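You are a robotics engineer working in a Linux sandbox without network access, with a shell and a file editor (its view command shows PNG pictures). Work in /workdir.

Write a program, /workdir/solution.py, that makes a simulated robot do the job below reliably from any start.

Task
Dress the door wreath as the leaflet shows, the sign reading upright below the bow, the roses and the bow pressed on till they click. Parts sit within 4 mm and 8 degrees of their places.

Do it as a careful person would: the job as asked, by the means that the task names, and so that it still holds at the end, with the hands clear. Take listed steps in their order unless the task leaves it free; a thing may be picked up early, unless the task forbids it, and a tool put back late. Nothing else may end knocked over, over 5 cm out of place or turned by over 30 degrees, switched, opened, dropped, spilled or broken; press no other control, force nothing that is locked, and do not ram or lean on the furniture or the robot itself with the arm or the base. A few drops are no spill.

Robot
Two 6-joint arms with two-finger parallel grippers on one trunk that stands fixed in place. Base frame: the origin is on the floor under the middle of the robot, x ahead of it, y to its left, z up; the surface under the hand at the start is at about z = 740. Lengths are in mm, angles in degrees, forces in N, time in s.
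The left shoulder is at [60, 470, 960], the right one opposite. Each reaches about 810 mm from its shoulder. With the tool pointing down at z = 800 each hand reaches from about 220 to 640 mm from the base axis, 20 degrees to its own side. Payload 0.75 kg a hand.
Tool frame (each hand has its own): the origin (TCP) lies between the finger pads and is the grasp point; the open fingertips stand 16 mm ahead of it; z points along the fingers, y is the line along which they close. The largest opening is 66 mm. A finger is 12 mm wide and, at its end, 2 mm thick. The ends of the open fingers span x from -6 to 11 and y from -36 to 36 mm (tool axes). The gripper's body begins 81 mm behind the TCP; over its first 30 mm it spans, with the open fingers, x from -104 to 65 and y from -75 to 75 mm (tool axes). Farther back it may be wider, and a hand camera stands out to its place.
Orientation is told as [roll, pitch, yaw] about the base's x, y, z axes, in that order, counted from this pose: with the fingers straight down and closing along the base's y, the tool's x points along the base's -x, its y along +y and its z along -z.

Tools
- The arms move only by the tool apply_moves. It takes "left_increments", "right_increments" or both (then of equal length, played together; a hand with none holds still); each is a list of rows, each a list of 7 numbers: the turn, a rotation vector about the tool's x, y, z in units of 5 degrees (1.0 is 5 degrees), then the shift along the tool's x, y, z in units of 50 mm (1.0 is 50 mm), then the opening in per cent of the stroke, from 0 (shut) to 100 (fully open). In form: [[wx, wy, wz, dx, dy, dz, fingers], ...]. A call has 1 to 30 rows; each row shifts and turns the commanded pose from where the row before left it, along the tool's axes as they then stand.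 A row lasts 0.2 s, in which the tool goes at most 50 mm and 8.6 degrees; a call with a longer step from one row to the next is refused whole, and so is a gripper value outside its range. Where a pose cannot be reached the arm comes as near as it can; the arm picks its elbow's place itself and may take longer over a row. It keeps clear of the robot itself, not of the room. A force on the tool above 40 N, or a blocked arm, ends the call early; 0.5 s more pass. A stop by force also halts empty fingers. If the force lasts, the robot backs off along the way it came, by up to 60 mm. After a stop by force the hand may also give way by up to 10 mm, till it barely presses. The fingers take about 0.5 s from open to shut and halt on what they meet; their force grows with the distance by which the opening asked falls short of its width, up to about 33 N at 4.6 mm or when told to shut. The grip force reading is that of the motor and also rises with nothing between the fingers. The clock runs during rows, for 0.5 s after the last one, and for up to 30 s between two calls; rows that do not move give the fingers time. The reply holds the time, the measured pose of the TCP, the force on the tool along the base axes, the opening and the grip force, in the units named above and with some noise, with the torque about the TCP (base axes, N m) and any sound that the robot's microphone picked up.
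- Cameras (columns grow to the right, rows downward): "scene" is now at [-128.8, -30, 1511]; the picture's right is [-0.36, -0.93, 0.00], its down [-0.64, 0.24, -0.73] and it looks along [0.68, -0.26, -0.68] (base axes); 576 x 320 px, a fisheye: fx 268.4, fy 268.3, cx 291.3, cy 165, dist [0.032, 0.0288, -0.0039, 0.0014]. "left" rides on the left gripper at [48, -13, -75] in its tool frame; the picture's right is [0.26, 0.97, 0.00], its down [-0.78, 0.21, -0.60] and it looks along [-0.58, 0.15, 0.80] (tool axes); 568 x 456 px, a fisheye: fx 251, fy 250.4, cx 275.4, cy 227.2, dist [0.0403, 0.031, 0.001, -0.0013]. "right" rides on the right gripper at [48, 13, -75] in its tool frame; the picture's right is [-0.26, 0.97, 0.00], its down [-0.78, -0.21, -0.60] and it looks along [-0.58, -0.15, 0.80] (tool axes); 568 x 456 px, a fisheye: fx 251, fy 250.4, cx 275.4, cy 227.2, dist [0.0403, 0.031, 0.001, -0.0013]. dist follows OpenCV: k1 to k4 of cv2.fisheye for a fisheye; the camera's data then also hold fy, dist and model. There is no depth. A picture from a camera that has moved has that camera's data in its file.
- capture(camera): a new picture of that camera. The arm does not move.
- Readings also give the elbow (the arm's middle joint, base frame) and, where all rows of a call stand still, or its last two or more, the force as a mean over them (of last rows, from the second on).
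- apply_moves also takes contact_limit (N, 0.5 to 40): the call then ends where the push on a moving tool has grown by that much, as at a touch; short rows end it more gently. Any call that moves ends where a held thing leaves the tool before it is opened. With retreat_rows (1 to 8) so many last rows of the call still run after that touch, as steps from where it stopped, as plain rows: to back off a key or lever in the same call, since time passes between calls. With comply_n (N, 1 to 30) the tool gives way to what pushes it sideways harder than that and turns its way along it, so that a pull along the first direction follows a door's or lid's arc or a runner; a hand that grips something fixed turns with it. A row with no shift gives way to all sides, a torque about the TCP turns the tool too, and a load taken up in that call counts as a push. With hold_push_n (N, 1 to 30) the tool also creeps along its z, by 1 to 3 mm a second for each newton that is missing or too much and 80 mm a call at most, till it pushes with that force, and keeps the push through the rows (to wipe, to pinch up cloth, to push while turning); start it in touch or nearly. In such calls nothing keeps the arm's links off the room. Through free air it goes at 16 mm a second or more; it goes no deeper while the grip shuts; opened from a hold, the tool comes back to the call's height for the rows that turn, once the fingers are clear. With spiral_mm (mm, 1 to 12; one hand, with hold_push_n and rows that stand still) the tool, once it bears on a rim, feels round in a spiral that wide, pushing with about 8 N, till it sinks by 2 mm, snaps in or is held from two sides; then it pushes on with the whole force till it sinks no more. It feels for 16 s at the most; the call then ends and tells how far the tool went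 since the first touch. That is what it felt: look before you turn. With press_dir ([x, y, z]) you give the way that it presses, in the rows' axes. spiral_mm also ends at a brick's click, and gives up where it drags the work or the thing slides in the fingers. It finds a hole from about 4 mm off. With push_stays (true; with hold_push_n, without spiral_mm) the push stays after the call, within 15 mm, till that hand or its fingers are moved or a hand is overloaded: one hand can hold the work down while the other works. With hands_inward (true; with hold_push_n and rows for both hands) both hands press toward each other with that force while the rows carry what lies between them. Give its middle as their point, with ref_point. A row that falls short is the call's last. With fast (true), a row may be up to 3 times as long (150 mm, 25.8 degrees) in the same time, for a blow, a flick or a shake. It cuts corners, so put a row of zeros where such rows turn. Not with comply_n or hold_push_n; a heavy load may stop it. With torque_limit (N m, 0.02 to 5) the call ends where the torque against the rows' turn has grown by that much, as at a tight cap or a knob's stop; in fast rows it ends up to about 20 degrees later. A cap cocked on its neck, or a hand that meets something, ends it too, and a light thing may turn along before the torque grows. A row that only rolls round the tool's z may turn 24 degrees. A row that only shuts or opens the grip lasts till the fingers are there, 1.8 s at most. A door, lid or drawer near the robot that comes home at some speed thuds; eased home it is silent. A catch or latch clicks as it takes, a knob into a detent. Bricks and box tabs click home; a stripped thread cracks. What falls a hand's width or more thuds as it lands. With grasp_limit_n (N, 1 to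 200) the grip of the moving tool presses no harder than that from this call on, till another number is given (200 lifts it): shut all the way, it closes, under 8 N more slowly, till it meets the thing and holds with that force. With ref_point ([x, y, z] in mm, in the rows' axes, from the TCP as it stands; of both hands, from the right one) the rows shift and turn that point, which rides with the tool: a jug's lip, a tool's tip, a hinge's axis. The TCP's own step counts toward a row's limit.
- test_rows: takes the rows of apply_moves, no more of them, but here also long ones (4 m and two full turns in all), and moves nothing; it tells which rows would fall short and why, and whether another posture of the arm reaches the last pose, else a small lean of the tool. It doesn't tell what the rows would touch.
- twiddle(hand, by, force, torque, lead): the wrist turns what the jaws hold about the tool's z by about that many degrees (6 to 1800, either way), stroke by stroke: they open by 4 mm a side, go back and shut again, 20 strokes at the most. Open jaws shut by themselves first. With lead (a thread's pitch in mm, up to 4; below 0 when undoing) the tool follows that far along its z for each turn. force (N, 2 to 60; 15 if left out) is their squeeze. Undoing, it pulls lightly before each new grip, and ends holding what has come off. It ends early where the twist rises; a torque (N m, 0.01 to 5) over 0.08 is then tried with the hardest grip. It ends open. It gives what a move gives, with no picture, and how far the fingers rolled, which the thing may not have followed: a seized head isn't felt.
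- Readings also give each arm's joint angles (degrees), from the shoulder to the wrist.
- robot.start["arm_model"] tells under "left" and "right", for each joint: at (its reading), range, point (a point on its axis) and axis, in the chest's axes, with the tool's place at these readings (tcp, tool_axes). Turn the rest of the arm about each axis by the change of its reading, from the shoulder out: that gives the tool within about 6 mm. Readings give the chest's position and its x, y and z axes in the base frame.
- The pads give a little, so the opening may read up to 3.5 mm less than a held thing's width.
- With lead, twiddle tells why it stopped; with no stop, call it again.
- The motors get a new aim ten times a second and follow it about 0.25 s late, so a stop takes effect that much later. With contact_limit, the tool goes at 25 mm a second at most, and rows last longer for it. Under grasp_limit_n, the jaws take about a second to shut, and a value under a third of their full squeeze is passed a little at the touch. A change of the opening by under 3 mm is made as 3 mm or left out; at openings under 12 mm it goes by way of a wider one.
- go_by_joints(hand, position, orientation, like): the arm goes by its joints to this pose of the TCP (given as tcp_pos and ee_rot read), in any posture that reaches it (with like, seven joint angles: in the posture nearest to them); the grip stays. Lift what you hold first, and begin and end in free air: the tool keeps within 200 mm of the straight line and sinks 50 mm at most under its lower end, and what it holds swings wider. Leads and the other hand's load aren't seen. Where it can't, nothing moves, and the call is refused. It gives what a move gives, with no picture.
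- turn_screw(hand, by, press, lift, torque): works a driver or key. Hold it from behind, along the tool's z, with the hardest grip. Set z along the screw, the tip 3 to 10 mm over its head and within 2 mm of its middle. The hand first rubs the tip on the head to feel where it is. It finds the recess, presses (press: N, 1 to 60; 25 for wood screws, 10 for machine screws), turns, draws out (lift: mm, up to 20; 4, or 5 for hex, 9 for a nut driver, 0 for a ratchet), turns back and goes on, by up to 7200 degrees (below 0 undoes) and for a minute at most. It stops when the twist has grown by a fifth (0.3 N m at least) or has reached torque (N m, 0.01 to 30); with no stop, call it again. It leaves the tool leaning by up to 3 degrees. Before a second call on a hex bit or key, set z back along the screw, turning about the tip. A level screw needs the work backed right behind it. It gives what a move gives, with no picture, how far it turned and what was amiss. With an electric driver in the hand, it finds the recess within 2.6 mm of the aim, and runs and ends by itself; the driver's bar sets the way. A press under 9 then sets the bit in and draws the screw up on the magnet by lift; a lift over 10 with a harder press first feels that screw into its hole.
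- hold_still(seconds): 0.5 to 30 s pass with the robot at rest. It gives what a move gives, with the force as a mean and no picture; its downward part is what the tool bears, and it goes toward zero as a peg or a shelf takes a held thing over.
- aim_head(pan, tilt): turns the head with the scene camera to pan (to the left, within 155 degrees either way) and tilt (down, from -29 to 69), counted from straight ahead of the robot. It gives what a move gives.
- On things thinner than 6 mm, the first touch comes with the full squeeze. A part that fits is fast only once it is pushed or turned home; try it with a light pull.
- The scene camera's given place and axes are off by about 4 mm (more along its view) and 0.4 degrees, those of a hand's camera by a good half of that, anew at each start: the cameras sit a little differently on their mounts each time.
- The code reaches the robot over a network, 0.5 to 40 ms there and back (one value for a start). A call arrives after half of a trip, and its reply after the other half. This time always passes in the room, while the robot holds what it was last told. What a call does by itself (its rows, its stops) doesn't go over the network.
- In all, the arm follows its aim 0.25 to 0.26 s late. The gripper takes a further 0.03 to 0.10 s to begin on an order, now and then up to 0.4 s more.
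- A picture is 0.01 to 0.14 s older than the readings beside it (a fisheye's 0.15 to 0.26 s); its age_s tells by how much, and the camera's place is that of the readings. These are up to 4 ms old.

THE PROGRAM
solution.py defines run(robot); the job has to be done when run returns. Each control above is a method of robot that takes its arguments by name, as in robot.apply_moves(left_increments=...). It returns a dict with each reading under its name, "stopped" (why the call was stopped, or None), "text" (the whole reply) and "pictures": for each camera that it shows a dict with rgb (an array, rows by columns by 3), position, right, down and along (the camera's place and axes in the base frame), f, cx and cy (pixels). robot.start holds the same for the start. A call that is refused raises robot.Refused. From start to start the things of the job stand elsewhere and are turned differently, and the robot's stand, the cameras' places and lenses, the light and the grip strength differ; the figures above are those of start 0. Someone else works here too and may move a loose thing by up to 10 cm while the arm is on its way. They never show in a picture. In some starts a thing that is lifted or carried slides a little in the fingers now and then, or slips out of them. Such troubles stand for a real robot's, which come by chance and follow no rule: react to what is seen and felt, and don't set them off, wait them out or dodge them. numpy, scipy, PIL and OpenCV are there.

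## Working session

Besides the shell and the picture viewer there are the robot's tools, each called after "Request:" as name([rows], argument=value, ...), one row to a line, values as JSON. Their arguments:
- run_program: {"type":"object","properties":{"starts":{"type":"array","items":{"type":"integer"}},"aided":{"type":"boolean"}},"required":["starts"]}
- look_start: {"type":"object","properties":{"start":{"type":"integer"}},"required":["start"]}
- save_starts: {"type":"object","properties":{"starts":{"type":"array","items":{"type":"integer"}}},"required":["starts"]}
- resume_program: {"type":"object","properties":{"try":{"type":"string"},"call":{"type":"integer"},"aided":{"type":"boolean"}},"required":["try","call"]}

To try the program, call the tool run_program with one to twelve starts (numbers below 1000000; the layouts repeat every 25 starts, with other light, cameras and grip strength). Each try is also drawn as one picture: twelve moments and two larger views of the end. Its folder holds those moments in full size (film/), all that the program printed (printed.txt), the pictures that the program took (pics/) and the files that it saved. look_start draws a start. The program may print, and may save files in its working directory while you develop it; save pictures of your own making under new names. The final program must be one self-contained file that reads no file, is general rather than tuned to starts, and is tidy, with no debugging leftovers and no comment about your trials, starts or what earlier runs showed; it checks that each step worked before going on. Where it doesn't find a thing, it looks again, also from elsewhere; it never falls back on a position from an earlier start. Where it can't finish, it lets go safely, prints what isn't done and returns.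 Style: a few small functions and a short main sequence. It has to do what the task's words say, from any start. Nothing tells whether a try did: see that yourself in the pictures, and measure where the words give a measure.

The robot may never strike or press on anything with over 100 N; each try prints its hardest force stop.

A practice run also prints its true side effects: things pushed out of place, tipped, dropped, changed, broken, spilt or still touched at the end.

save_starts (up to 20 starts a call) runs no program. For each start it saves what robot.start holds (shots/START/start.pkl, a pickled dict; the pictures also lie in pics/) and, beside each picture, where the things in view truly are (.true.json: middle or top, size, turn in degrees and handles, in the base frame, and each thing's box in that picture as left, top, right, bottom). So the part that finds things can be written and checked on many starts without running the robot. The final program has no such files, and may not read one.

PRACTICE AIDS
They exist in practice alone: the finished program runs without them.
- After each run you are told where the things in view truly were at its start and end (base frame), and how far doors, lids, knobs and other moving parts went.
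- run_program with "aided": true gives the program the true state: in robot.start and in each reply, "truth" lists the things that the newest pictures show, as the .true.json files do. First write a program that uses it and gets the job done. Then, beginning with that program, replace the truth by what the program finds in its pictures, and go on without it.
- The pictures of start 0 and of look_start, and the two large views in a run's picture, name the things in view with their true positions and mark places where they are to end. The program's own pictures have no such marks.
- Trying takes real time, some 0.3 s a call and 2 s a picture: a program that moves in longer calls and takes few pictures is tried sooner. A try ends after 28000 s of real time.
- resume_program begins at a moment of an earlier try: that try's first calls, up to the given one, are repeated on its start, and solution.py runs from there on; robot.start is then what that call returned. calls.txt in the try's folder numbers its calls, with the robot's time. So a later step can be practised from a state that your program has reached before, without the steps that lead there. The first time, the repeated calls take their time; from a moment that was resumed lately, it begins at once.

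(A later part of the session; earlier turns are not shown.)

```bash
cd /workdir && cat dev/src/a_base.py dev/src/b_view.py dev/src/c_fit.py
```

```text
"""Dress the door wreath: find each part with the hand cameras and set it on its peg, in the leaflet's order."""
from contextlib import suppress
from copy import copy
from dataclasses import dataclass
from itertools import chain, product

import cv2
import numpy as np
from scipy.optimize import least_squares
from scipy.spatial.transform import Rotation

TABLE, BOARD, DISC, PEG_TOP, SAFE = 740.0, 749.0, 775.0, 796.0, 895.0
UP = np.array([0.0, 0.0, 1.0])


class Trouble(Exception):
    """A step that did not work out."""


# ---------------------------------------------------------------- geometry
# Poses are 4x4 matrices in mm; most of these helpers also take stacks of them.

def turn(axis, degrees):
    """Pose that turns about the x, y or z axis."""
    c, s = np.cos(np.radians(degrees)), np.sin(np.radians(degrees))
    i, j = {"x": (1, 2), "y": (2, 0), "z": (0, 1)}[axis]
    pose = np.zeros(np.shape(c) + (4, 4)) + np.eye(4)
    pose[..., i, i], pose[..., i, j], pose[..., j, i], pose[..., j, j] = c, -s, s, c
    return pose


def shift(vector, rotvec=None):
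    """Pose from a position and an optional rotation vector in degrees."""
    pose = np.zeros(np.shape(vector)[:-1] + (4, 4)) + np.eye(4)
    pose[..., :3, 3] = vector
    if rotvec is not None:
        pose[:3, :3] = cv2.Rodrigues(np.radians(np.asarray(rotvec, float)))[0]
    return pose


def apply(pose, points):
    offset = pose[..., None, :3, 3] if pose.ndim > 2 and np.ndim(points) > 1 else pose[..., :3, 3]
    return np.asarray(points, float) @ np.swapaxes(pose[..., :3, :3], -1, -2) + offset


def inverse(pose):
    return np.linalg.inv(pose)


def rotvec(pose):
    return Rotation.from_matrix(pose[:3, :3]).as_rotvec(degrees=True)


def norm(vector):
    return np.sqrt(np.einsum("...i,...i", vector, vector))


def ramp(value, low, high):
    return np.clip((value - low) / (high - low), 0, 1)


def arccos(value):
    return np.degrees(np.arccos(np.clip(value, -1, 1)))


def wrap(degrees, period=360):
    return (degrees + period / 2) % period - period / 2


def bearing(vector):
    return np.degrees(np.arctan2(vector[..., 1], vector[..., 0]))


def heading(degrees):
    return turn("z", degrees)[..., :3, 0]


def leaning(position, azimuth, tilt):
    """Tool pose with the fingers leaning from straight down toward an azimuth."""
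    return shift(position) @ turn("z", azimuth) @ turn("y", 180 - tilt)


def lathe(profile, sides=24):
    """Points of a solid of revolution given as (radius, height) pairs."""
    return np.concatenate([radius * heading(np.arange(sides) * 360 / sides) + height * UP for radius, height in profile])


def box(xs, ys, zs):
    return np.array([(x, y, z) for x in xs for y in ys for z in zs], float)


# -------------------------------------------------------------------- arms

UPPER_ARM, KINK = np.hypot(60, 300), np.degrees(np.arctan2(60, 300))
LOW = np.array([-170, -100, 24, -170, 12, -172])
HIGH = np.array([170, 68, 170, 170, 122, 172])
SLACK = np.array([0.09, 0.82, 0.3, 0.05, 0.05, 0.05])  # degrees by which friction holds a joint back
DROOP = np.array([0.0, -0.7, 0.1, 0.0, -0.2, 0.0])  # degrees by which a joint is led against gravity
STIFFNESS = np.array([1, 4.5, 3.8, np.inf, 1.5, np.inf])  # N m per degree


class Arm:
    """One arm: kinematics with calibrated errors, and moves that make up for joint friction."""

    def __init__(self, robot, name):
        self.robot, self.name = robot, name
        self.side = 1 if name == "right" else -1
        self.shoulder = np.array([60.0, -470.0 * self.side, 960.0])
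        self.errors, self.base = np.zeros(15), np.eye(4)
        self.way, self.opening, self.clicked = np.zeros(6), 100.0, False
        self.load, self.origin, self.glances = None, None, []  # the kind of part held, where it lay, the latest views of it
        self.grasped, self.held = None, None  # its pose in the tool's frame: when it was taken, and as it is seen now
        self.read(robot.start)
        self.sent = self.forward(self.joints)
        self.mount = inverse(self.sent) @ camera_pose(robot.start["pictures"][name])

    def forward(self, q):
        pose = shift(self.shoulder) @ turn("z", self.side * q[0]) @ turn("y", q[1]) @ shift([60, 0, 300])
        pose = pose @ turn("y", q[2]) @ shift([0, 0, 300]) @ turn("z", self.side * q[3])
        return pose @ turn("y", q[4]) @ turn("z", self.side * q[5]) @ shift([0, 0, 200])

    def backward(self, pose):
        """Joint angles of a pose; the elbow comes out straight where it is too far away."""
        wrist = pose[..., :3, 3] - 200 * pose[..., :3, 2] - self.shoulder
        span, azimuth = np.minimum(norm(wrist), UPPER_ARM + 300), bearing(wrist)
        elbow = arccos((span ** 2 - UPPER_ARM ** 2 - 300 ** 2) / (600 * UPPER_ARM)) + KINK
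        lift = arccos((span ** 2 + UPPER_ARM ** 2 - 300 ** 2) / (2 * span * UPPER_ARM))
        lean = arccos(wrist[..., 2] / norm(wrist)) - lift - KINK
        hand = turn("y", -lean - elbow) @ turn("z", -azimuth) @ pose
        roll, pitch, spin = bearing(hand[..., 2]), arccos(hand[..., 2, 2]), bearing(hand[..., 2, :2] * [-1, 1])
        return np.stack([self.side * azimuth, lean, elbow, self.side * roll, pitch, self.side * spin], -1)

    def offsets(self, q, errors):
        """True minus read joint angles: encoder offsets and sag under gravity."""
        upper, fore, hand = (np.sin(np.radians(q[..., links].sum(-1) + kink))
                             for links, kink in (([1], KINK), ([1, 2], 0), ([1, 2, 4], 0)))
        sag = np.stack([upper + 0.6 * fore - 1.3, fore - 1, hand], -1) * errors[12:]
        return errors[:6] + sag @ np.eye(6)[[1, 2, 4]]

    def tool(self, q=None, errors=None):
        """True tool pose at read joint angles."""
        q, errors = self.joints if q is None else q, self.errors if errors is None else errors
        return self.base @ self.forward(q + self.offsets(q, errors))

    def eye(self, q, errors):
        """True pose of the hand camera at read joint angles."""
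        return self.tool(q, errors) @ shift(errors[6:9]) @ self.mount @ shift([0, 0, 0], errors[9:12])

    def solve(self, pose):
        """Joint readings at which the tool truly has this pose."""
        q = self.backward(inverse(self.base) @ pose)
        return q - self.offsets(q, self.errors)

    def margin(self, pose):
        """Degrees left to the nearest joint limit, or as good as that to the trunk; below zero the pose is out of reach."""
        q, (x, y, _) = self.solve(pose), np.moveaxis(apply(pose, (0, 0, -200)), -1, 0)
        return np.minimum(np.minimum(q - LOW, HIGH - q).min(-1), (x - 180 - 55 * ramp(abs(y), 250, 130)) / 4)

    def read(self, reply):
        roll, pitch, yaw = reply[self.name + "_ee_rot"]
        pose = shift(reply[self.name + "_tcp_pos"]) @ turn("z", yaw) @ turn("y", pitch) @ turn("x", roll) @ turn("y", 180)
        self.joints, self.width = self.backward(pose), reply[self.name + "_gripper_width"]
        self.clicked |= "snap" in reply["text"]

    def send(self, commands, pace=40.0, rest=0, **options):
        """Play commanded joint angles at no more than pace mm a row, then some rows at rest."""
        rows = []
        for command in commands:
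            last = self.backward(self.sent)
            poses = [self.forward(q) for q in np.linspace(last, command, 5)]
            steps = [inverse(a) @ b for a, b in zip(poses, poses[1:])]
            length = 4 * max(max(norm(step[:3, 3]) / (pace if rows else 45), norm(rotvec(step)) / 7.5) for step in steps)
            for q in np.linspace(last, command, int(length) + 2)[1:]:
                step, self.sent = inverse(self.sent) @ self.forward(q), self.forward(q)
                rows.append([*(rotvec(step) / 5).tolist(), *(step[:3, 3] / 50).tolist(), self.opening])
        rows += [[0, 0, 0, 0, 0, 0, self.opening]] * rest
        for first in range(0, len(rows), 30):
            try:
                reply = self.robot.apply_moves(**{self.name + "_increments": rows[first:first + 30]}, **options)
            except self.robot.Refused as refusal:
                reply = {**self.robot.hold_still(seconds=0.5), "stopped": str(refusal)}
            self.read(reply)
            if reply["stopped"] or "out of reach" in reply["text"]:
                self.sent, self.way = self.forward(self.joints + DROOP), np.zeros(6)
                raise Trouble(f"the {self.name} arm stopped short: {reply['stopped'] or 'out of reach'}")

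    def follow(self, path, pace=40.0, free=True):
        """Go through joint angles, leading each joint by its friction."""
        path, commands = [self.joints, *path], []
        for here, there in zip(path, path[1:]):
            self.way = np.where(abs(there - here) > 0.04, np.sign(there - here), self.way)
            commands += [q + DROOP + SLACK * self.way for q in ([there] if commands else [here, there])]
        self.send(commands, pace)
        if free:
            self.sent = self.forward(commands[-1] + 0.8 * (self.joints - path[-1]))

    def line(self, pose, pace=15.0, free=True):
        """Go to a pose on a straight line; free tells that nothing is touched on the way."""
        start = self.tool()
        step = inverse(start) @ pose
        count = int(max(norm(step[:3, 3]) / 15, norm(rotvec(step)) / 5)) + 1
        shares = np.arange(1, count + 1) / count
        self.follow([self.solve(start @ shift(step[:3, 3] * f, rotvec(step) * f)) for f in shares], pace, free)

    def settle(self, pose, point, within=0.8, height=2.0):
        """Correct until a point of the tool is where the pose puts it, within so much on the level and in height."""
        for count in range(8):
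            miss = apply(self.tool(), point) - apply(pose, point)
            TRACE("settle", count, miss, only=norm(miss) > 5)
            if norm(miss / [within, within, height]) < 1:
                break
            if miss[2] > max(4.5, 13 - 3 * count):
                self.halt("something is in the way")
            self.follow([self.solve(pose)], 5)

    def halt(self, reason):
        """Stop leading the joints and give up the step."""
        self.way = np.zeros(6)
        self.send([self.joints + DROOP])
        raise Trouble(f"the {self.name} arm stopped short: {reason}")

    def press(self, pose, force):
        """Lead the joints beyond a pose by what it takes to push straight down with a force."""
        q = self.solve(pose)
        levers = np.array([self.forward(q + step)[2, 3] - self.forward(q)[2, 3] for step in np.eye(6) * np.degrees(1e-3)])
        self.send([q + DROOP + SLACK * self.way - force * levers / STIFFNESS], rest=1)

    def seek(self):
        """Sink with a light push; on a peg's tip, feel round till the hole is found."""
        with suppress(Trouble):
            self.send([], rest=3, hold_push_n=5, spiral_mm=4, press_dir=(-self.tool()[2, :3]).tolist())
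        self.sent, self.way = self.forward(self.joints + DROOP), np.zeros(6)

    def holds(self):
        return self.load is not None and self.width > self.load.width / 2

    def raised(self, pose, height=SAFE):
        """The pose at a height that clears the table, drawn in where the arm is too short for it."""
        pose = shift(UP * max(0, height - pose[2, 3])) @ pose
        inward = heading(bearing(self.shoulder - pose[:3, 3]))
        while self.solve(pose)[2] < LOW[2] + 1:
            pose = shift(inward * 3) @ pose
        return pose

    def travel(self, pose):
        """Go to a pose by way of the free air above the table."""
        if self.tool()[2, 3] < SAFE - 10:
            self.line(self.raised(self.tool()), 25)
        path = np.linspace(self.joints, self.solve(self.raised(pose)), 9)[1:]
        self.follow([self.solve(self.raised(self.tool(q), SAFE - 10)) for q in path])
        if pose[2, 3] < SAFE:
            self.line(pose, 25)

    def home(self):
        azimuth = -12 * self.side
        pose = leaning(self.shoulder + 380 * heading(azimuth) + 20 * UP, azimuth, 0)
        if norm(self.tool()[:3, 3] - pose[:3, 3]) > 20:
            self.travel(pose)

    def fingers(self, width, **options):
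        self.opening = float(np.clip(width / 0.66, 0, 100))
        self.send([], rest=1, **options)
        self.send([], rest=2, **options)

    def look(self):
        """A picture from the hand's camera; it also tells how a load now lies in the fingers."""
        self.send([], rest=1)
        picture = self.robot.capture(camera=self.name)["pictures"][self.name]
        view = View(picture, self)
        if self.load:
            if not self.holds():
                raise Trouble(f"the {self.load.name} has slipped out of the fingers")
            glance = View(picture, self, tips=4)
            glance.pose = inverse(glance.tool) @ glance.pose
            self.glances = self.glances[-2:] + [glance]
            self.held = in_hand(self.glances, self.load, self.grasped)
            view.hide(view.tool @ self.held, self.load.solids, 4)
        return view


# ---------------------------------------------------------------- pictures

CELL = 3  # mm that a cell of an overhead image spans
FINGER = [[(x, y, z) for x, z, thick in corners for y in (0, thick)] for corners in (
    [(11, 16, 2.5), (-1, 16, 2.5), (24, -44, 20), (-11, -63, 24), (24, -63, 24)],
    [(24, -44, 20), (34, -54, 23), (34, -64, 23), (30, -81, 26), (-14, -81, 26), (-11, -63, 24)])]


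def finger_solids(width, steps=7):
    """The fingers at an opening, as convex point sets in the tool frame."""
    blend = np.linspace(0, 1, steps)[:, None, None, None]
    solids = [(np.array(part) + [0, width / 2, 0]) * [1, side, 1] for part in FINGER for side in (-1, 1)]
    return [np.unique((solid[:, None] * blend + solid[None] * (1 - blend)).reshape(-1, 3), axis=0) for solid in solids]


def camera_pose(picture):
    pose = shift(picture["position"])
    pose[:3, :3] = Rotation.from_matrix(np.transpose([picture["right"], picture["down"], picture["along"]])).as_matrix()
    return pose


def blur(image, sigma):
    return cv2.GaussianBlur(image.astype(np.float32), (0, 0), sigma)


def sample(image, pixels):
    return cv2.remap(image, np.array(pixels, np.float32, ndmin=3), None, cv2.INTER_LINEAR)


class View:
    """A picture with its lens, the place that it was taken from, and the pixels that nothing hides."""

    def __init__(self, picture, arm=None, tips=16):
        self.focus, self.centre = np.array([picture["f"], picture["fy"]]), np.array([picture["cx"], picture["cy"]])
        self.dist, self.pose = picture["dist"], camera_pose(picture)
        self.colour, self.layers = blur(picture["rgb"] / 255, 0.6), {}
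        rows, columns = np.indices(self.colour.shape[:2])
        self.clear = (np.hypot(columns - self.centre[0], rows - self.centre[1]) < 1.12 * self.focus[0]).astype(np.float32)
        self.clear[:3], self.clear[-3:], self.clear[:, :3], self.clear[:, -3:] = 0, 0, 0, 0
        if arm:
            self.joints = arm.backward(self.pose @ inverse(arm.mount))
            self.tool, self.pose = arm.tool(self.joints), arm.eye(self.joints, arm.errors)
            self.hide(self.tool, [solid[solid[:, 2] <= tips + 0.1] for solid in finger_solids(arm.width)], 6)

    def layer(self, feature):
        """The image that a feature function makes of the picture."""
        if feature not in self.layers:
            self.layers[feature] = feature(self.colour).astype(np.float32)
        return self.layers[feature]

    def hide(self, pose, solids, margin):
        """Leave the pixels of convex solids out of what is measured."""
        for solid in solids:
            hull = cv2.convexHull(np.clip(self.project(apply(pose, solid)), -2000, 2000).astype(np.int32))
            cv2.fillConvexPoly(self.clear, hull, 0)
            cv2.polylines(self.clear, [hull], True, 0, 2 * margin)

    def lens(self, local):
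        """Pixels of points in the camera's frame."""
        radius = np.maximum(norm(local[..., :2]), 1e-9)
        angle = np.arctan2(radius, local[..., 2])
        bent = angle * np.polyval([*self.dist[::-1], 1], angle ** 2)
        return self.centre + self.focus * local[..., :2] * (bent / radius)[..., None]

    def project(self, points):
        return self.lens(apply(inverse(self.pose), points))


def redness(colour):
    red, green, blue = cv2.split(colour)
    return ramp((red - np.maximum(green, blue)) / (red + 0.03), 0.4, 0.6)


def greenness(colour):
    red, green, blue = cv2.split(colour)
    return ramp((green - np.maximum(red, blue)) / (green + 0.06), 0.04, 0.14)


def goldness(colour):
    """Golden, or glaring as satin does."""
    red, green, blue = cv2.split(colour)
    return np.maximum(ramp((green - blue) / (green + 0.03), 0.3, 0.55) * (red > green), ramp(green, 0.75, 0.88))


def warmth(colour):
    red, green, blue = cv2.split(colour)
    return ramp((red - blue) / (red + 0.03), 0.1, 0.25) * (green > blue)


def greyness(colour):
    return 1 - ramp((colour.max(2) - colour.min(2)) / (colour.max(2) + 0.03), 0.1, 0.45)


def whiteness(colour):
    return colour.min(2) ** 2


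def ink(colour):
    """Crimson, as the sign's lettering is."""
    red, green, blue = cv2.split(colour)
    return ramp((red - 2 * green + blue) / (red + 0.03), 0.05, 0.25)


def novelty(colour):
    """How much each pixel stands out from the smooth board or table around it."""
    root = np.sqrt(colour)
    return ramp(norm(root - cv2.medianBlur((root * 255).astype(np.uint8), 17) / 255), 0.02, 0.07)


def brass(colour):
    """Standing out and not green, as the hanging loop is."""
    return novelty(colour) * (1 - greenness(colour))


def petals(colour):
    """Grey and finely figured, as the white roses are."""
    figured = cv2.morphologyEx(novelty(colour).astype(np.float32), cv2.MORPH_CLOSE, np.ones((7, 7)))
    return figured * (0.4 + 0.6 * greyness(colour)) * (1 - redness(colour))


def ribbon(colour):
    """Golden and finely figured, as the bow is."""
    return (0.7 * goldness(colour) + 0.3 * warmth(colour)) * (0.3 + 0.7 * novelty(colour))


def grid(centre, half, step=CELL):
    """Places on the level of the centre."""
    x, y = np.meshgrid(*(np.arange(-h, h + step / 2, step) for h in np.broadcast_to(half, 2)), indexing="ij")
    return np.dstack([x, y, 0 * x]) + centre


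def overhead(views, places, *features):
    """Each feature's mean at the places over the views that show them; near views count more."""
    total, weights = np.zeros((len(features),) + places.shape[:2]), 0.05
    for view in views:
        pixels = view.project(places)
        weight = sample(view.clear, pixels) * np.minimum((350 / norm(places - view.pose[:3, 3])) ** 3, 1)
        total, weights = total + [weight * sample(view.layer(feature), pixels) for feature in features], weights + weight
    return total / weights


def mean_over(image, kernel):
    return cv2.filter2D(image, -1, kernel / kernel.sum(), borderType=cv2.BORDER_CONSTANT)


def around(image, outer, inner=0):
    """Mean of an overhead image over a disc or a ring around each cell."""
    radius = norm(grid([0, 0, 0], outer // CELL * CELL))
    return mean_over(image, (radius <= outer) & (radius >= inner))


def oblong(image, half, yaw):
    """Mean of an overhead image over a turned rectangle around each cell."""
    places = apply(turn("z", -yaw), grid([0, 0, 0], norm(half) // CELL * CELL))
    return mean_over(image, (abs(places[..., :2]) <= half).all(2))


def peak(places, score):
    return places.reshape(-1, 3)[score.argmax()], score.max()


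# ----------------------------------------------------------- outline fitting

ROUGH = 0.03


def outline(project, solids, spacing=3.0):
    """Points on the outline of a union of convex solids, their outward normals in the picture, and their solids."""
    hulls = []
    for solid, pixels in zip(solids, np.split(project(np.concatenate(solids)), np.cumsum([len(s) for s in solids]))):
        order = cv2.convexHull(pixels.astype(np.float32), returnPoints=False)[:, 0]
        order = np.append(order, order[0])
        sides = np.diff(pixels[order], axis=0)
        lengths = norm(sides) + 1e-9
        along, outward = np.append(0, np.cumsum(lengths)), sides[:, ::-1] * [1, -1] / lengths[:, None]
        stops = np.arange(0, along[-1], spacing)
        side = np.searchsorted(along, stops, "right") - 1
        share = ((stops - along[side]) / lengths[side])[:, None]
        hulls.append((solid[order[side]] * (1 - share) + solid[order[side + 1]] * share, outward[side],
                      pixels[order[side]] + sides[side] * share, outward, (pixels[order[:-1]] * outward).sum(1)))
    points, normals, pixels = (np.concatenate([hull[k] for hull in hulls]) for k in range(3))
    free = np.all([((pixels + 1.5 * normals) @ outward.T - levels).max(1) > 0.5 for *_, outward, levels in hulls], 0)
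    return points[free], normals[free], np.repeat(range(len(hulls)), [len(hull[0]) for hull in hulls])[free]


def edges(view, features, pixels, normals, reach):
    """How far along each normal the thing seems to end, and how sure that is.

    Its edge is a change of colour with calm beyond it, or one at which the thing's feature falls."""
    steps = np.arange(-reach - 3, reach + 8)
    lines = pixels[:, None] + normals[:, None] * steps[:, None]
    colour = sample(view.layer(np.sqrt), lines)
    inside = sum(sample(view.layer(feature), lines) * (features == feature)[:, None] for feature in set(features))
    change, at = norm(colour[:, 2:] - colour[:, :-2]), np.arange(2 * reach + 1) + 2
    before, peak, after = (change[:, at + k] for k in (-1, 0, 1))
    beyond = np.mean([change[:, at + k] for k in (3, 4, 5, 6)], 0)
    fall = ramp(inside[:, at - 1] - inside[:, at + 3], -0.15, 0.35)
    sure = (peak >= before) * (peak > after) * (peak / (peak + 0.04 + 3 * beyond) + peak / (peak + 0.04) * fall) / 2 * ramp(fall, -0.1, 0.2)
    best = np.arange(len(pixels)), np.argmax(sure * np.exp(-0.5 * (steps[at + 1] / reach) ** 2), 1)
    between = 0.5 * (before - after)[best] / np.minimum((before - 2 * peak + after)[best], -1e-6)
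    return best[1] - reach + np.clip(between, -0.5, 0.5), sure[best]


def fit(views, solids, feature, place, sigma, reaches, start=None):
    """Parameters that lay the solids' outline on the edges in the views, and how well it then lies.

    place(parameters, view) is the pose of the solids in the camera's frame; sigma is each parameter's spread.
    The outline of a thick solid is only roughly known, so it counts less, the more so from close by."""
    sigma, rough = np.array(sigma, float), ROUGH * np.array([np.ptp(solid, axis=0).min() for solid in solids])
    x, features = 0 * sigma if start is None else start, np.broadcast_to(feature, len(solids))
    for reach in reaches:
        rows = [np.zeros((0, len(x) + len(views) + 3))]
        for view, bias in zip(views, 0.3 * np.eye(len(views))):
            pose = place(x, view)
            points, normals, owners = outline(lambda p: view.lens(apply(pose, p)), solids)
            pixels, *moved = view.lens(apply(np.array([pose] + [place(x + step, view) for step in np.diag(sigma) / 100]), points))
            slopes = 100 * ((moved - pixels) * normals).sum(2).T
            doubt = 3 * rough[owners] ** 2 * (view.focus[0] / norm(apply(pose, points))) ** 3
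            found = np.c_[slopes, np.tile(bias, (len(pixels), 1)), np.transpose(edges(view, features[owners], pixels, normals, reach)), doubt]
            rows.append(found[sample(view.clear, pixels)[0] > 0.9])
        rows = np.concatenate(rows)
        slope, (miss, sure, doubt) = rows[:, :-3], rows[:, -3:].T
        pull, left = np.r_[-x / sigma, np.zeros(len(views))], miss
        for scale in (1, 0.5, 0.3, 0.3):
            trust = sure ** 2 / (0.5 + doubt / 2) / (1 + left ** 2 / ((scale * reach) ** 2 + doubt / 8))
            step = np.linalg.solve(slope.T @ (slope * trust[:, None]) + np.eye(len(pull)), slope.T @ (trust * miss) + pull)
            left = miss - slope @ step
        x = x + step[:len(x)] * sigma
    return x, np.sum(sure * np.exp(-left ** 2 / (6 + doubt / 8))) / (len(left) + 15)


def refine(views, solids, feature, pose, sigma, reaches=(8, 5, 3, 3), frame=None):
    """The pose, shifted along and turned about the axes of a frame, that fits the views best, and how well."""
    frame = shift(pose[:3, 3]) if frame is None else frame
    eyes, local = {view: inverse(view.pose) @ frame for view in views}, inverse(frame) @ pose
    x, score = fit(views, solids, feature, lambda x, view: eyes[view] @ shift(x[:3], x[3:]) @ local, sigma, reaches)
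    return frame @ shift(x[:3], x[3:]) @ local, score


def best(tries):
    """The try with the highest score, which is its last item."""
    return max(tries, key=lambda found: found[-1])
```

```bash
cd /workdir && cat dev/src/d_kinds.py dev/src/e_ring.py
```

```text
# ------------------------------------------------------------------- parts
# A part's frame lies at the foot of its hole, with x toward the top of the wreath.

PEGS = 100 * heading(45 * np.arange(8))
PEG_NAMES = ("top", "top left", "left", "bottom left", "bottom", "bottom right", "right", "top right")


def peg_solids():
    return [lathe([(3.2, 0), (3.2, 10)], 12), lathe([(2.1, 10), (2.1, 17), (1.1, 20)], 12), lathe([(9.2, 0), (9.2, -1.2)])]


def rose_solids(wide, high):
    bloom = lathe([(9.3, 10), (18.3, 13.9), (23.5, 21.8), (26.2, 32), (25.4, 39), (14.9, 42.2)])
    return [bloom * [wide, wide, high], lathe([(6.5, 0), (6.5, 10)], 12)]


def rosette_solids():
    half = np.array([(7, 3, 2.4), (14, 9, 4.5), (22, 12.4, 6.3), (30, 12.3, 6.8), (38, 8.3, 5.6), (44.7, 0, 3.4)])
    return [apply(turn("z", 72 * k - 90), np.r_[half, half * [1, -1, 1]]) for k in range(5)] + [lathe([(8, 0), (8, 10)], 16)]


def bow_solids():
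    angle = np.arange(12) * np.pi / 6
    out, up = np.sin(angle / 2), np.sin(angle)
    half = [np.concatenate([apply(turn("z", swing), np.c_[length * out, side * (5 + 3.5 * out), 18.3 + height * up])
                            for side in (-1, 1)]) for swing, length, height in ((73, 40.4, 7), (102.2, 34.6, 8.1))]
    half.append(np.array([(-5, 0, 18.6), (-4, 7, 18.6), (-37, 25, 9.7), (-44, 10, 10.3)]))
    return half + [solid * [1, -1, 1] for solid in half] + [lathe([(4, 17), (6.5, 22), (4, 28)], 8), lathe([(6.5, 0), (6.5, 14)], 12)]


def loop_solids():
    return [lathe([(7.8, 0), (7.8, 10.4)], 16), box((6, 26), (-3.6, 3.6), (0, 3)), lathe([(23.6, 0.2), (23.6, 2.2)], 32) + [47, 0, 0]]


def wire_score(figured):
    return 2 * (around(figured, 25, 19) - around(figured, 14) - around(figured, 38, 30))


def plate_score(figured, grey, crimson):
    plate = figured + grey
    shape = np.max([oblong(plate, (21, 114), yaw) - oblong(plate, (39, 132), yaw) for yaw in range(0, 180, 6)], 0)
    return 2 * shape * ramp(around(crimson, 21), 0, 0.12)


def rests(*tilts):
    """Ways to lie: for each tilt, given as (degrees, toward, step of yaw, period of yaw), a stack of all its yaws."""
    return [turn("z", np.arange(0, period, step) + toward) @ turn("y", tilt) @ turn("z", -toward) for tilt, toward, step, period in tilts]


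@dataclass(eq=False)
class Kind:
    """What the parts of one sort have in common."""
    name: str
    solids: list  # its shape, as convex point sets
    feature: callable  # what tells it from its background
    bulk: list  # (x, y, radius, top) of upright cylinders that hold it
    grip: float  # height at which the finger tips hold it
    width: float  # its width there
    seats: tuple = ()  # the pegs that each part goes on
    middle: tuple = (0, 0, 0)  # the point at which it is spotted
    radius: float = 0  # about how far it reaches from there
    clues: tuple = ()  # features whose overhead images go into score
    score: callable = None
    rests: tuple = ()  # orientations in which it may lie
    period: int = 360  # degrees after which it looks the same
    spins: tuple = tuple(range(0, 360, 6))  # directions in which the hand may lean over it
    play: int = 0  # degrees by which closing fingers may straighten it
    clicks: bool = False

    @property
    def pinch(self):
        """Height at which the pads bear; a rose lies deeper between them than the flat parts do."""
        return self.grip + 13 * (self.width > 40)


ROSETTE = Kind("leaf rosette", rosette_solids(), greenness, [(0, 0, 42, 6), (0, 0, 8, 10)], grip=5.5, width=15,
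               seats=((5,), (7,), (3,), (1,)), middle=(0, 0, 5), radius=42, clues=(greenness,),
               score=lambda green: around(green, 36), period=72,
               rests=rests((0, 0, 12, 72), (28, 0, 24, 360), (28, 36, 24, 360)))
SIGN = Kind("sign", [box((-20, 20), (-112, 112), (0.8, 4.5))], greyness, [(0, y, 23, 5) for y in range(-96, 97, 32)],
            grip=-3, width=39, seats=((2, 6),), middle=(0, 0, 4), radius=110, clues=(novelty, greyness, ink),
            score=plate_score, rests=rests((0, 0, 6, 180)), spins=(90, 270))
LOOP = Kind("hanging loop", loop_solids(), brass, [(0, 0, 8, 10), (47, 0, 25, 3)], grip=4.5, width=15,
            seats=((0,),), middle=(47, 0, 2), radius=30, clues=(brass,), score=wire_score,
            rests=rests((0, 0, 15, 360), *((28, toward, 20, 360) for toward in (0, 90, 180, 270))),
            spins=tuple(6 * round(22.5 * flat / 6) for flat in range(16)))
RED = Kind("red rose", rose_solids(1, 1), redness, [(0, 0, 27, 43)], grip=19, width=51,
           seats=((1,), (3,), (7,), (5,)), middle=(0, 0, 25), radius=27, clues=(redness,), score=lambda red: around(red, 21),
           rests=rests((0, 0, 1, 1), (56, 0, 30, 360)), period=6, clicks=True)
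WHITE = Kind("white rose", rose_solids(0.87, 0.965), petals, [(0, 0, 24, 41)], grip=18, width=44,
             seats=((2,), (4,), (6,)), middle=(0, 0, 24), radius=24, clues=(petals,),
             score=lambda grey: around(grey, 19) - 0.5 * around(grey, 42, 32), rests=RED.rests, period=6, clicks=True)
BOW = Kind("bow", bow_solids(), goldness, [(-4, 0, 43, 27)], grip=19.5, width=14,
           seats=((0,),), middle=(-6, 0, 16), radius=42, clues=(ribbon,), score=lambda gold: 1.5 * around(gold, 27),
           rests=rests((0, 0, 20, 360), (46, 0, 20, 360), (30, 105, 20, 360), (30, -105, 20, 360)),
           spins=(90, 270), play=30, clicks=True)
PEG = Kind("peg", peg_solids(), whiteness, [], grip=12.5, width=4.5)
VINE = Kind("vine", [], None, [], grip=-17, width=36, spins=(90, 270))
LEAF = Kind("leaf", [], None, [], grip=1, width=24, spins=(0, 180))
WIRE = Kind("wire", [], None, [], grip=-4, width=3, spins=(90, 270))
LEAFLET_ORDER = (ROSETTE, SIGN, LOOP, RED, WHITE, BOW)


def seat_on_ring(kind, pegs):
    return shift(PEGS[list(pegs)].mean(0) + 11.5 * kind.clicks * UP)


def handles(kind, pose):
    """(kind, upright pose) of the places by which a part on its peg can be turned."""
    if kind is ROSETTE:
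        return [(LEAF, levelled(pose @ turn("z", angle - 90) @ shift([30, 0, 0]))) for angle in range(0, 360, 72)]
    if kind is LOOP:
        return [(WIRE, levelled(pose @ shift([47, 0, 1]) @ turn("z", angle) @ shift([22.5, 0, 0]))) for angle in range(-90, 91, 15)]
    return [(kind, levelled(pose))]


def middle_of(kind, pose):
    return apply(pose, kind.middle)


def cylinders(parts):
    """(x, y, radius, top) of upright cylinders that hold these (kind, pose)."""
    rows = [[*apply(pose, (x, y, top / 2))[:2], radius, apply(pose, lathe([(0, top), (radius, top / 2)]) + [x, y, 0])[:, 2].max()]
            for kind, pose in parts for x, y, radius, top in kind.bulk]
    return np.reshape(rows, (-1, 4))


def gaps(places, obstacles):
    """Level distance from each place to the nearest cylinder."""
    return (norm(places[..., None, :2] - obstacles[:, :2]) - obstacles[:, 2]).min(-1, initial=np.inf)


# -------------------------------------------------------------------- ring

ERROR_SIGMA = [1.5, 1, 1, 3, 2, 3, 2, 2, 2, 0.3, 0.3, 0.3, 0.3, 0.3, 0.3]
LEAVES = (69, 112, 135, 168, 192, 223, 237, 258, 292)  # bearings from the top peg at which the vine's rim has a leaf
GAPS = (2, 124, 159, 178, 203, 215, 245, 249, 272, 283, 302, 313, 325, 347, 357)  # and at which it has none


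def ring_centre(views, near, half):
    """Middle of the best ring of leaves on the table, and how much of it shows."""
    places = grid([*near[:2], 770], half)
    green, = overhead(views, places, greenness)
    score = around(green, 122, 78) - 0.5 * around(green, 55)
    return peak(places + (DISC - 770) * UP, score)


def spot_pegs(view, near):
    """Bearings and pixels of the white peg discs, found without trusting the camera's pose."""
    centre = ring_centre([view], near, 190)[0] + UP
    places = grid(centre, 150, 1.5)
    white, clear = (sample(image, view.project(places)) for image in (view.colour.min(2), view.clear))
    spots = (blur(white, 3) - blur(white, 9)) * (blur(clear, 4) > 0.97) * (abs(norm(places - centre) - 100) < 18)
    peaks = places[(spots == cv2.dilate(spots, np.ones((21, 21)))) & (spots > 0.45 * spots.max())]
    angles = bearing(peaks - centre)
    regular = abs(wrap(angles - peg_phase(angles), 45)) < 9
    return angles[regular], view.project(peaks[regular])


def peg_phase(angles):
    return np.degrees(np.angle(np.exp(8j * np.radians(angles)).sum())) / 8


def top_first(views, ring):
    """The bare ring's pose with x toward its top peg, where its uneven leaves clearly tell which that is.

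    The pegs look alike, but each takes only its own kind of part."""
    turns = ring @ turn("z", 45 * np.arange(8))
    green, = overhead(views, apply(turns, 118 * heading(LEAVES + GAPS) - 3 * UP), greenness)
    scores = green[:, :len(LEAVES)].mean(1) - green[:, len(LEAVES):].mean(1)
    TRACE("top", scores.round(2).tolist())
    return turns[scores.argmax()] if scores.max() - np.sort(scores)[-2] > 0.2 else ring


def calibrate(arm, views, near):
    """The arm's errors and the bare ring's pose that agree best with the views, and each view's agreement."""
    spots = [spot_pegs(view, near) for view in views]
    yaw = peg_phase(np.concatenate([angles for angles, _ in spots]))
    sigma, solids = np.r_[6, 6, 10, ERROR_SIGMA], [solid + peg for peg in PEGS for solid in peg_solids()]

    def ring(x):
        return shift(near + [x[0], x[1], 0]) @ turn("z", yaw + x[2])

    def place(x, view):
        return inverse(arm.eye(view.joints, x[3:])) @ ring(x)

    def cost(x):
        misses = [view.lens(apply(place(x, view), PEGS[np.rint((angles - yaw) / 45).astype(int) % 8] + UP)) - pixels
                  for view, (angles, pixels) in zip(views, spots)]
        return np.r_[np.concatenate(misses).ravel() / 2, x / sigma]

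    x = least_squares(cost, least_squares(cost, 0 * sigma, loss="soft_l1").x, loss="cauchy").x
    x, _ = fit(views, solids, whiteness, place, sigma, (4, 3, 2, 2), x)
    return x[3:], ring(x), [fit([view], solids, whiteness, lambda _, v: place(x, v), [1], [2])[1] for view in views]


def viewpoint(arm, target, azimuth, tilt, distance, sight=(-0.33, 0.1, 0.94), lowest=855):
    """A reachable tool pose from which the hand camera sees a target along a line of sight, or None."""
    pose = leaning([0, 0, 0], azimuth, tilt)
    ray = pose[:3, :3] @ (np.array(sight) * [1, -arm.side, 1])
    poses = shift(target - np.outer(distance + np.arange(0, 250, 10), ray) - pose[:3, :3] @ arm.mount[:3, 3]) @ pose
    return next(iter(poses[(poses[:, 2, 3] >= lowest) & (arm.margin(poses) > 0)]), None)


def ring_views(arm, centre):
    """Pictures of the ring from postures that differ enough to tell the joints' errors apart."""
    views, toward = [], bearing(centre - arm.shoulder)
    for swing, tilt, spin, aside, distance in [(0, 10, 0, 0, 300), (-45, 20, -10, -40, 220), (-35, 35, 25, 30, 180),
                                               (0, 35, -30, 0, 170), (35, 35, -20, -30, 180), (45, 20, 10, 40, 220),
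                                               (25, 5, 20, 0, 200), (-25, 5, -20, 0, 200), (0, 25, 0, 0, 150)]:
        for short in range(0, 200, 30):
            target = centre + aside * heading(toward + 90) - short * heading(toward)
            pose = viewpoint(arm, target, toward + swing, tilt, distance)
            if pose is not None and arm.margin(pose @ turn("z", spin)) > 0:
                arm.travel(pose @ turn("z", spin))
                views.append(arm.look())
                break
    return views


def views_of(arm, targets, distance, **sight):
    """A picture of each (target, swing, tilt); the hand swings less, or stays short of it, where it must."""
    views = []
    for target, swing, tilt in targets:
        toward = bearing(target - arm.shoulder)
        poses = (viewpoint(arm, target - short * heading(toward), toward + swing * share, tilt + 12 * (1 - share), distance, **sight)
                 for short in range(0, 200, 25) for share in (1, 0.6))
        pose = next((pose for pose in poses if pose is not None), None)
        if pose is not None:
            arm.travel(pose)
            views.append(arm.look())
    if not views:
        raise Trouble(f"the {arm.name} hand cannot look there")
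    return views


def survey_views(arm, middle):
    """Pictures of the arm's half of the table, taken past the finger tips."""
    stops = [(-140, 420, 5), (110, 400, 15), (110, 220, 15), (-140, 230, 5), (-120, 30, 10), (80, 30, 20)]
    return views_of(arm, [(middle + [x, -arm.side * y, 0], 0, tilt) for x, y, tilt in stops], 290, sight=(-0.12, 0, 1))


def close_views(arm, target, distance=150):
    return views_of(arm, [(target, swing, tilt) for swing, tilt in ((-40, 20), (40, 20), (0, 5))], distance)
```

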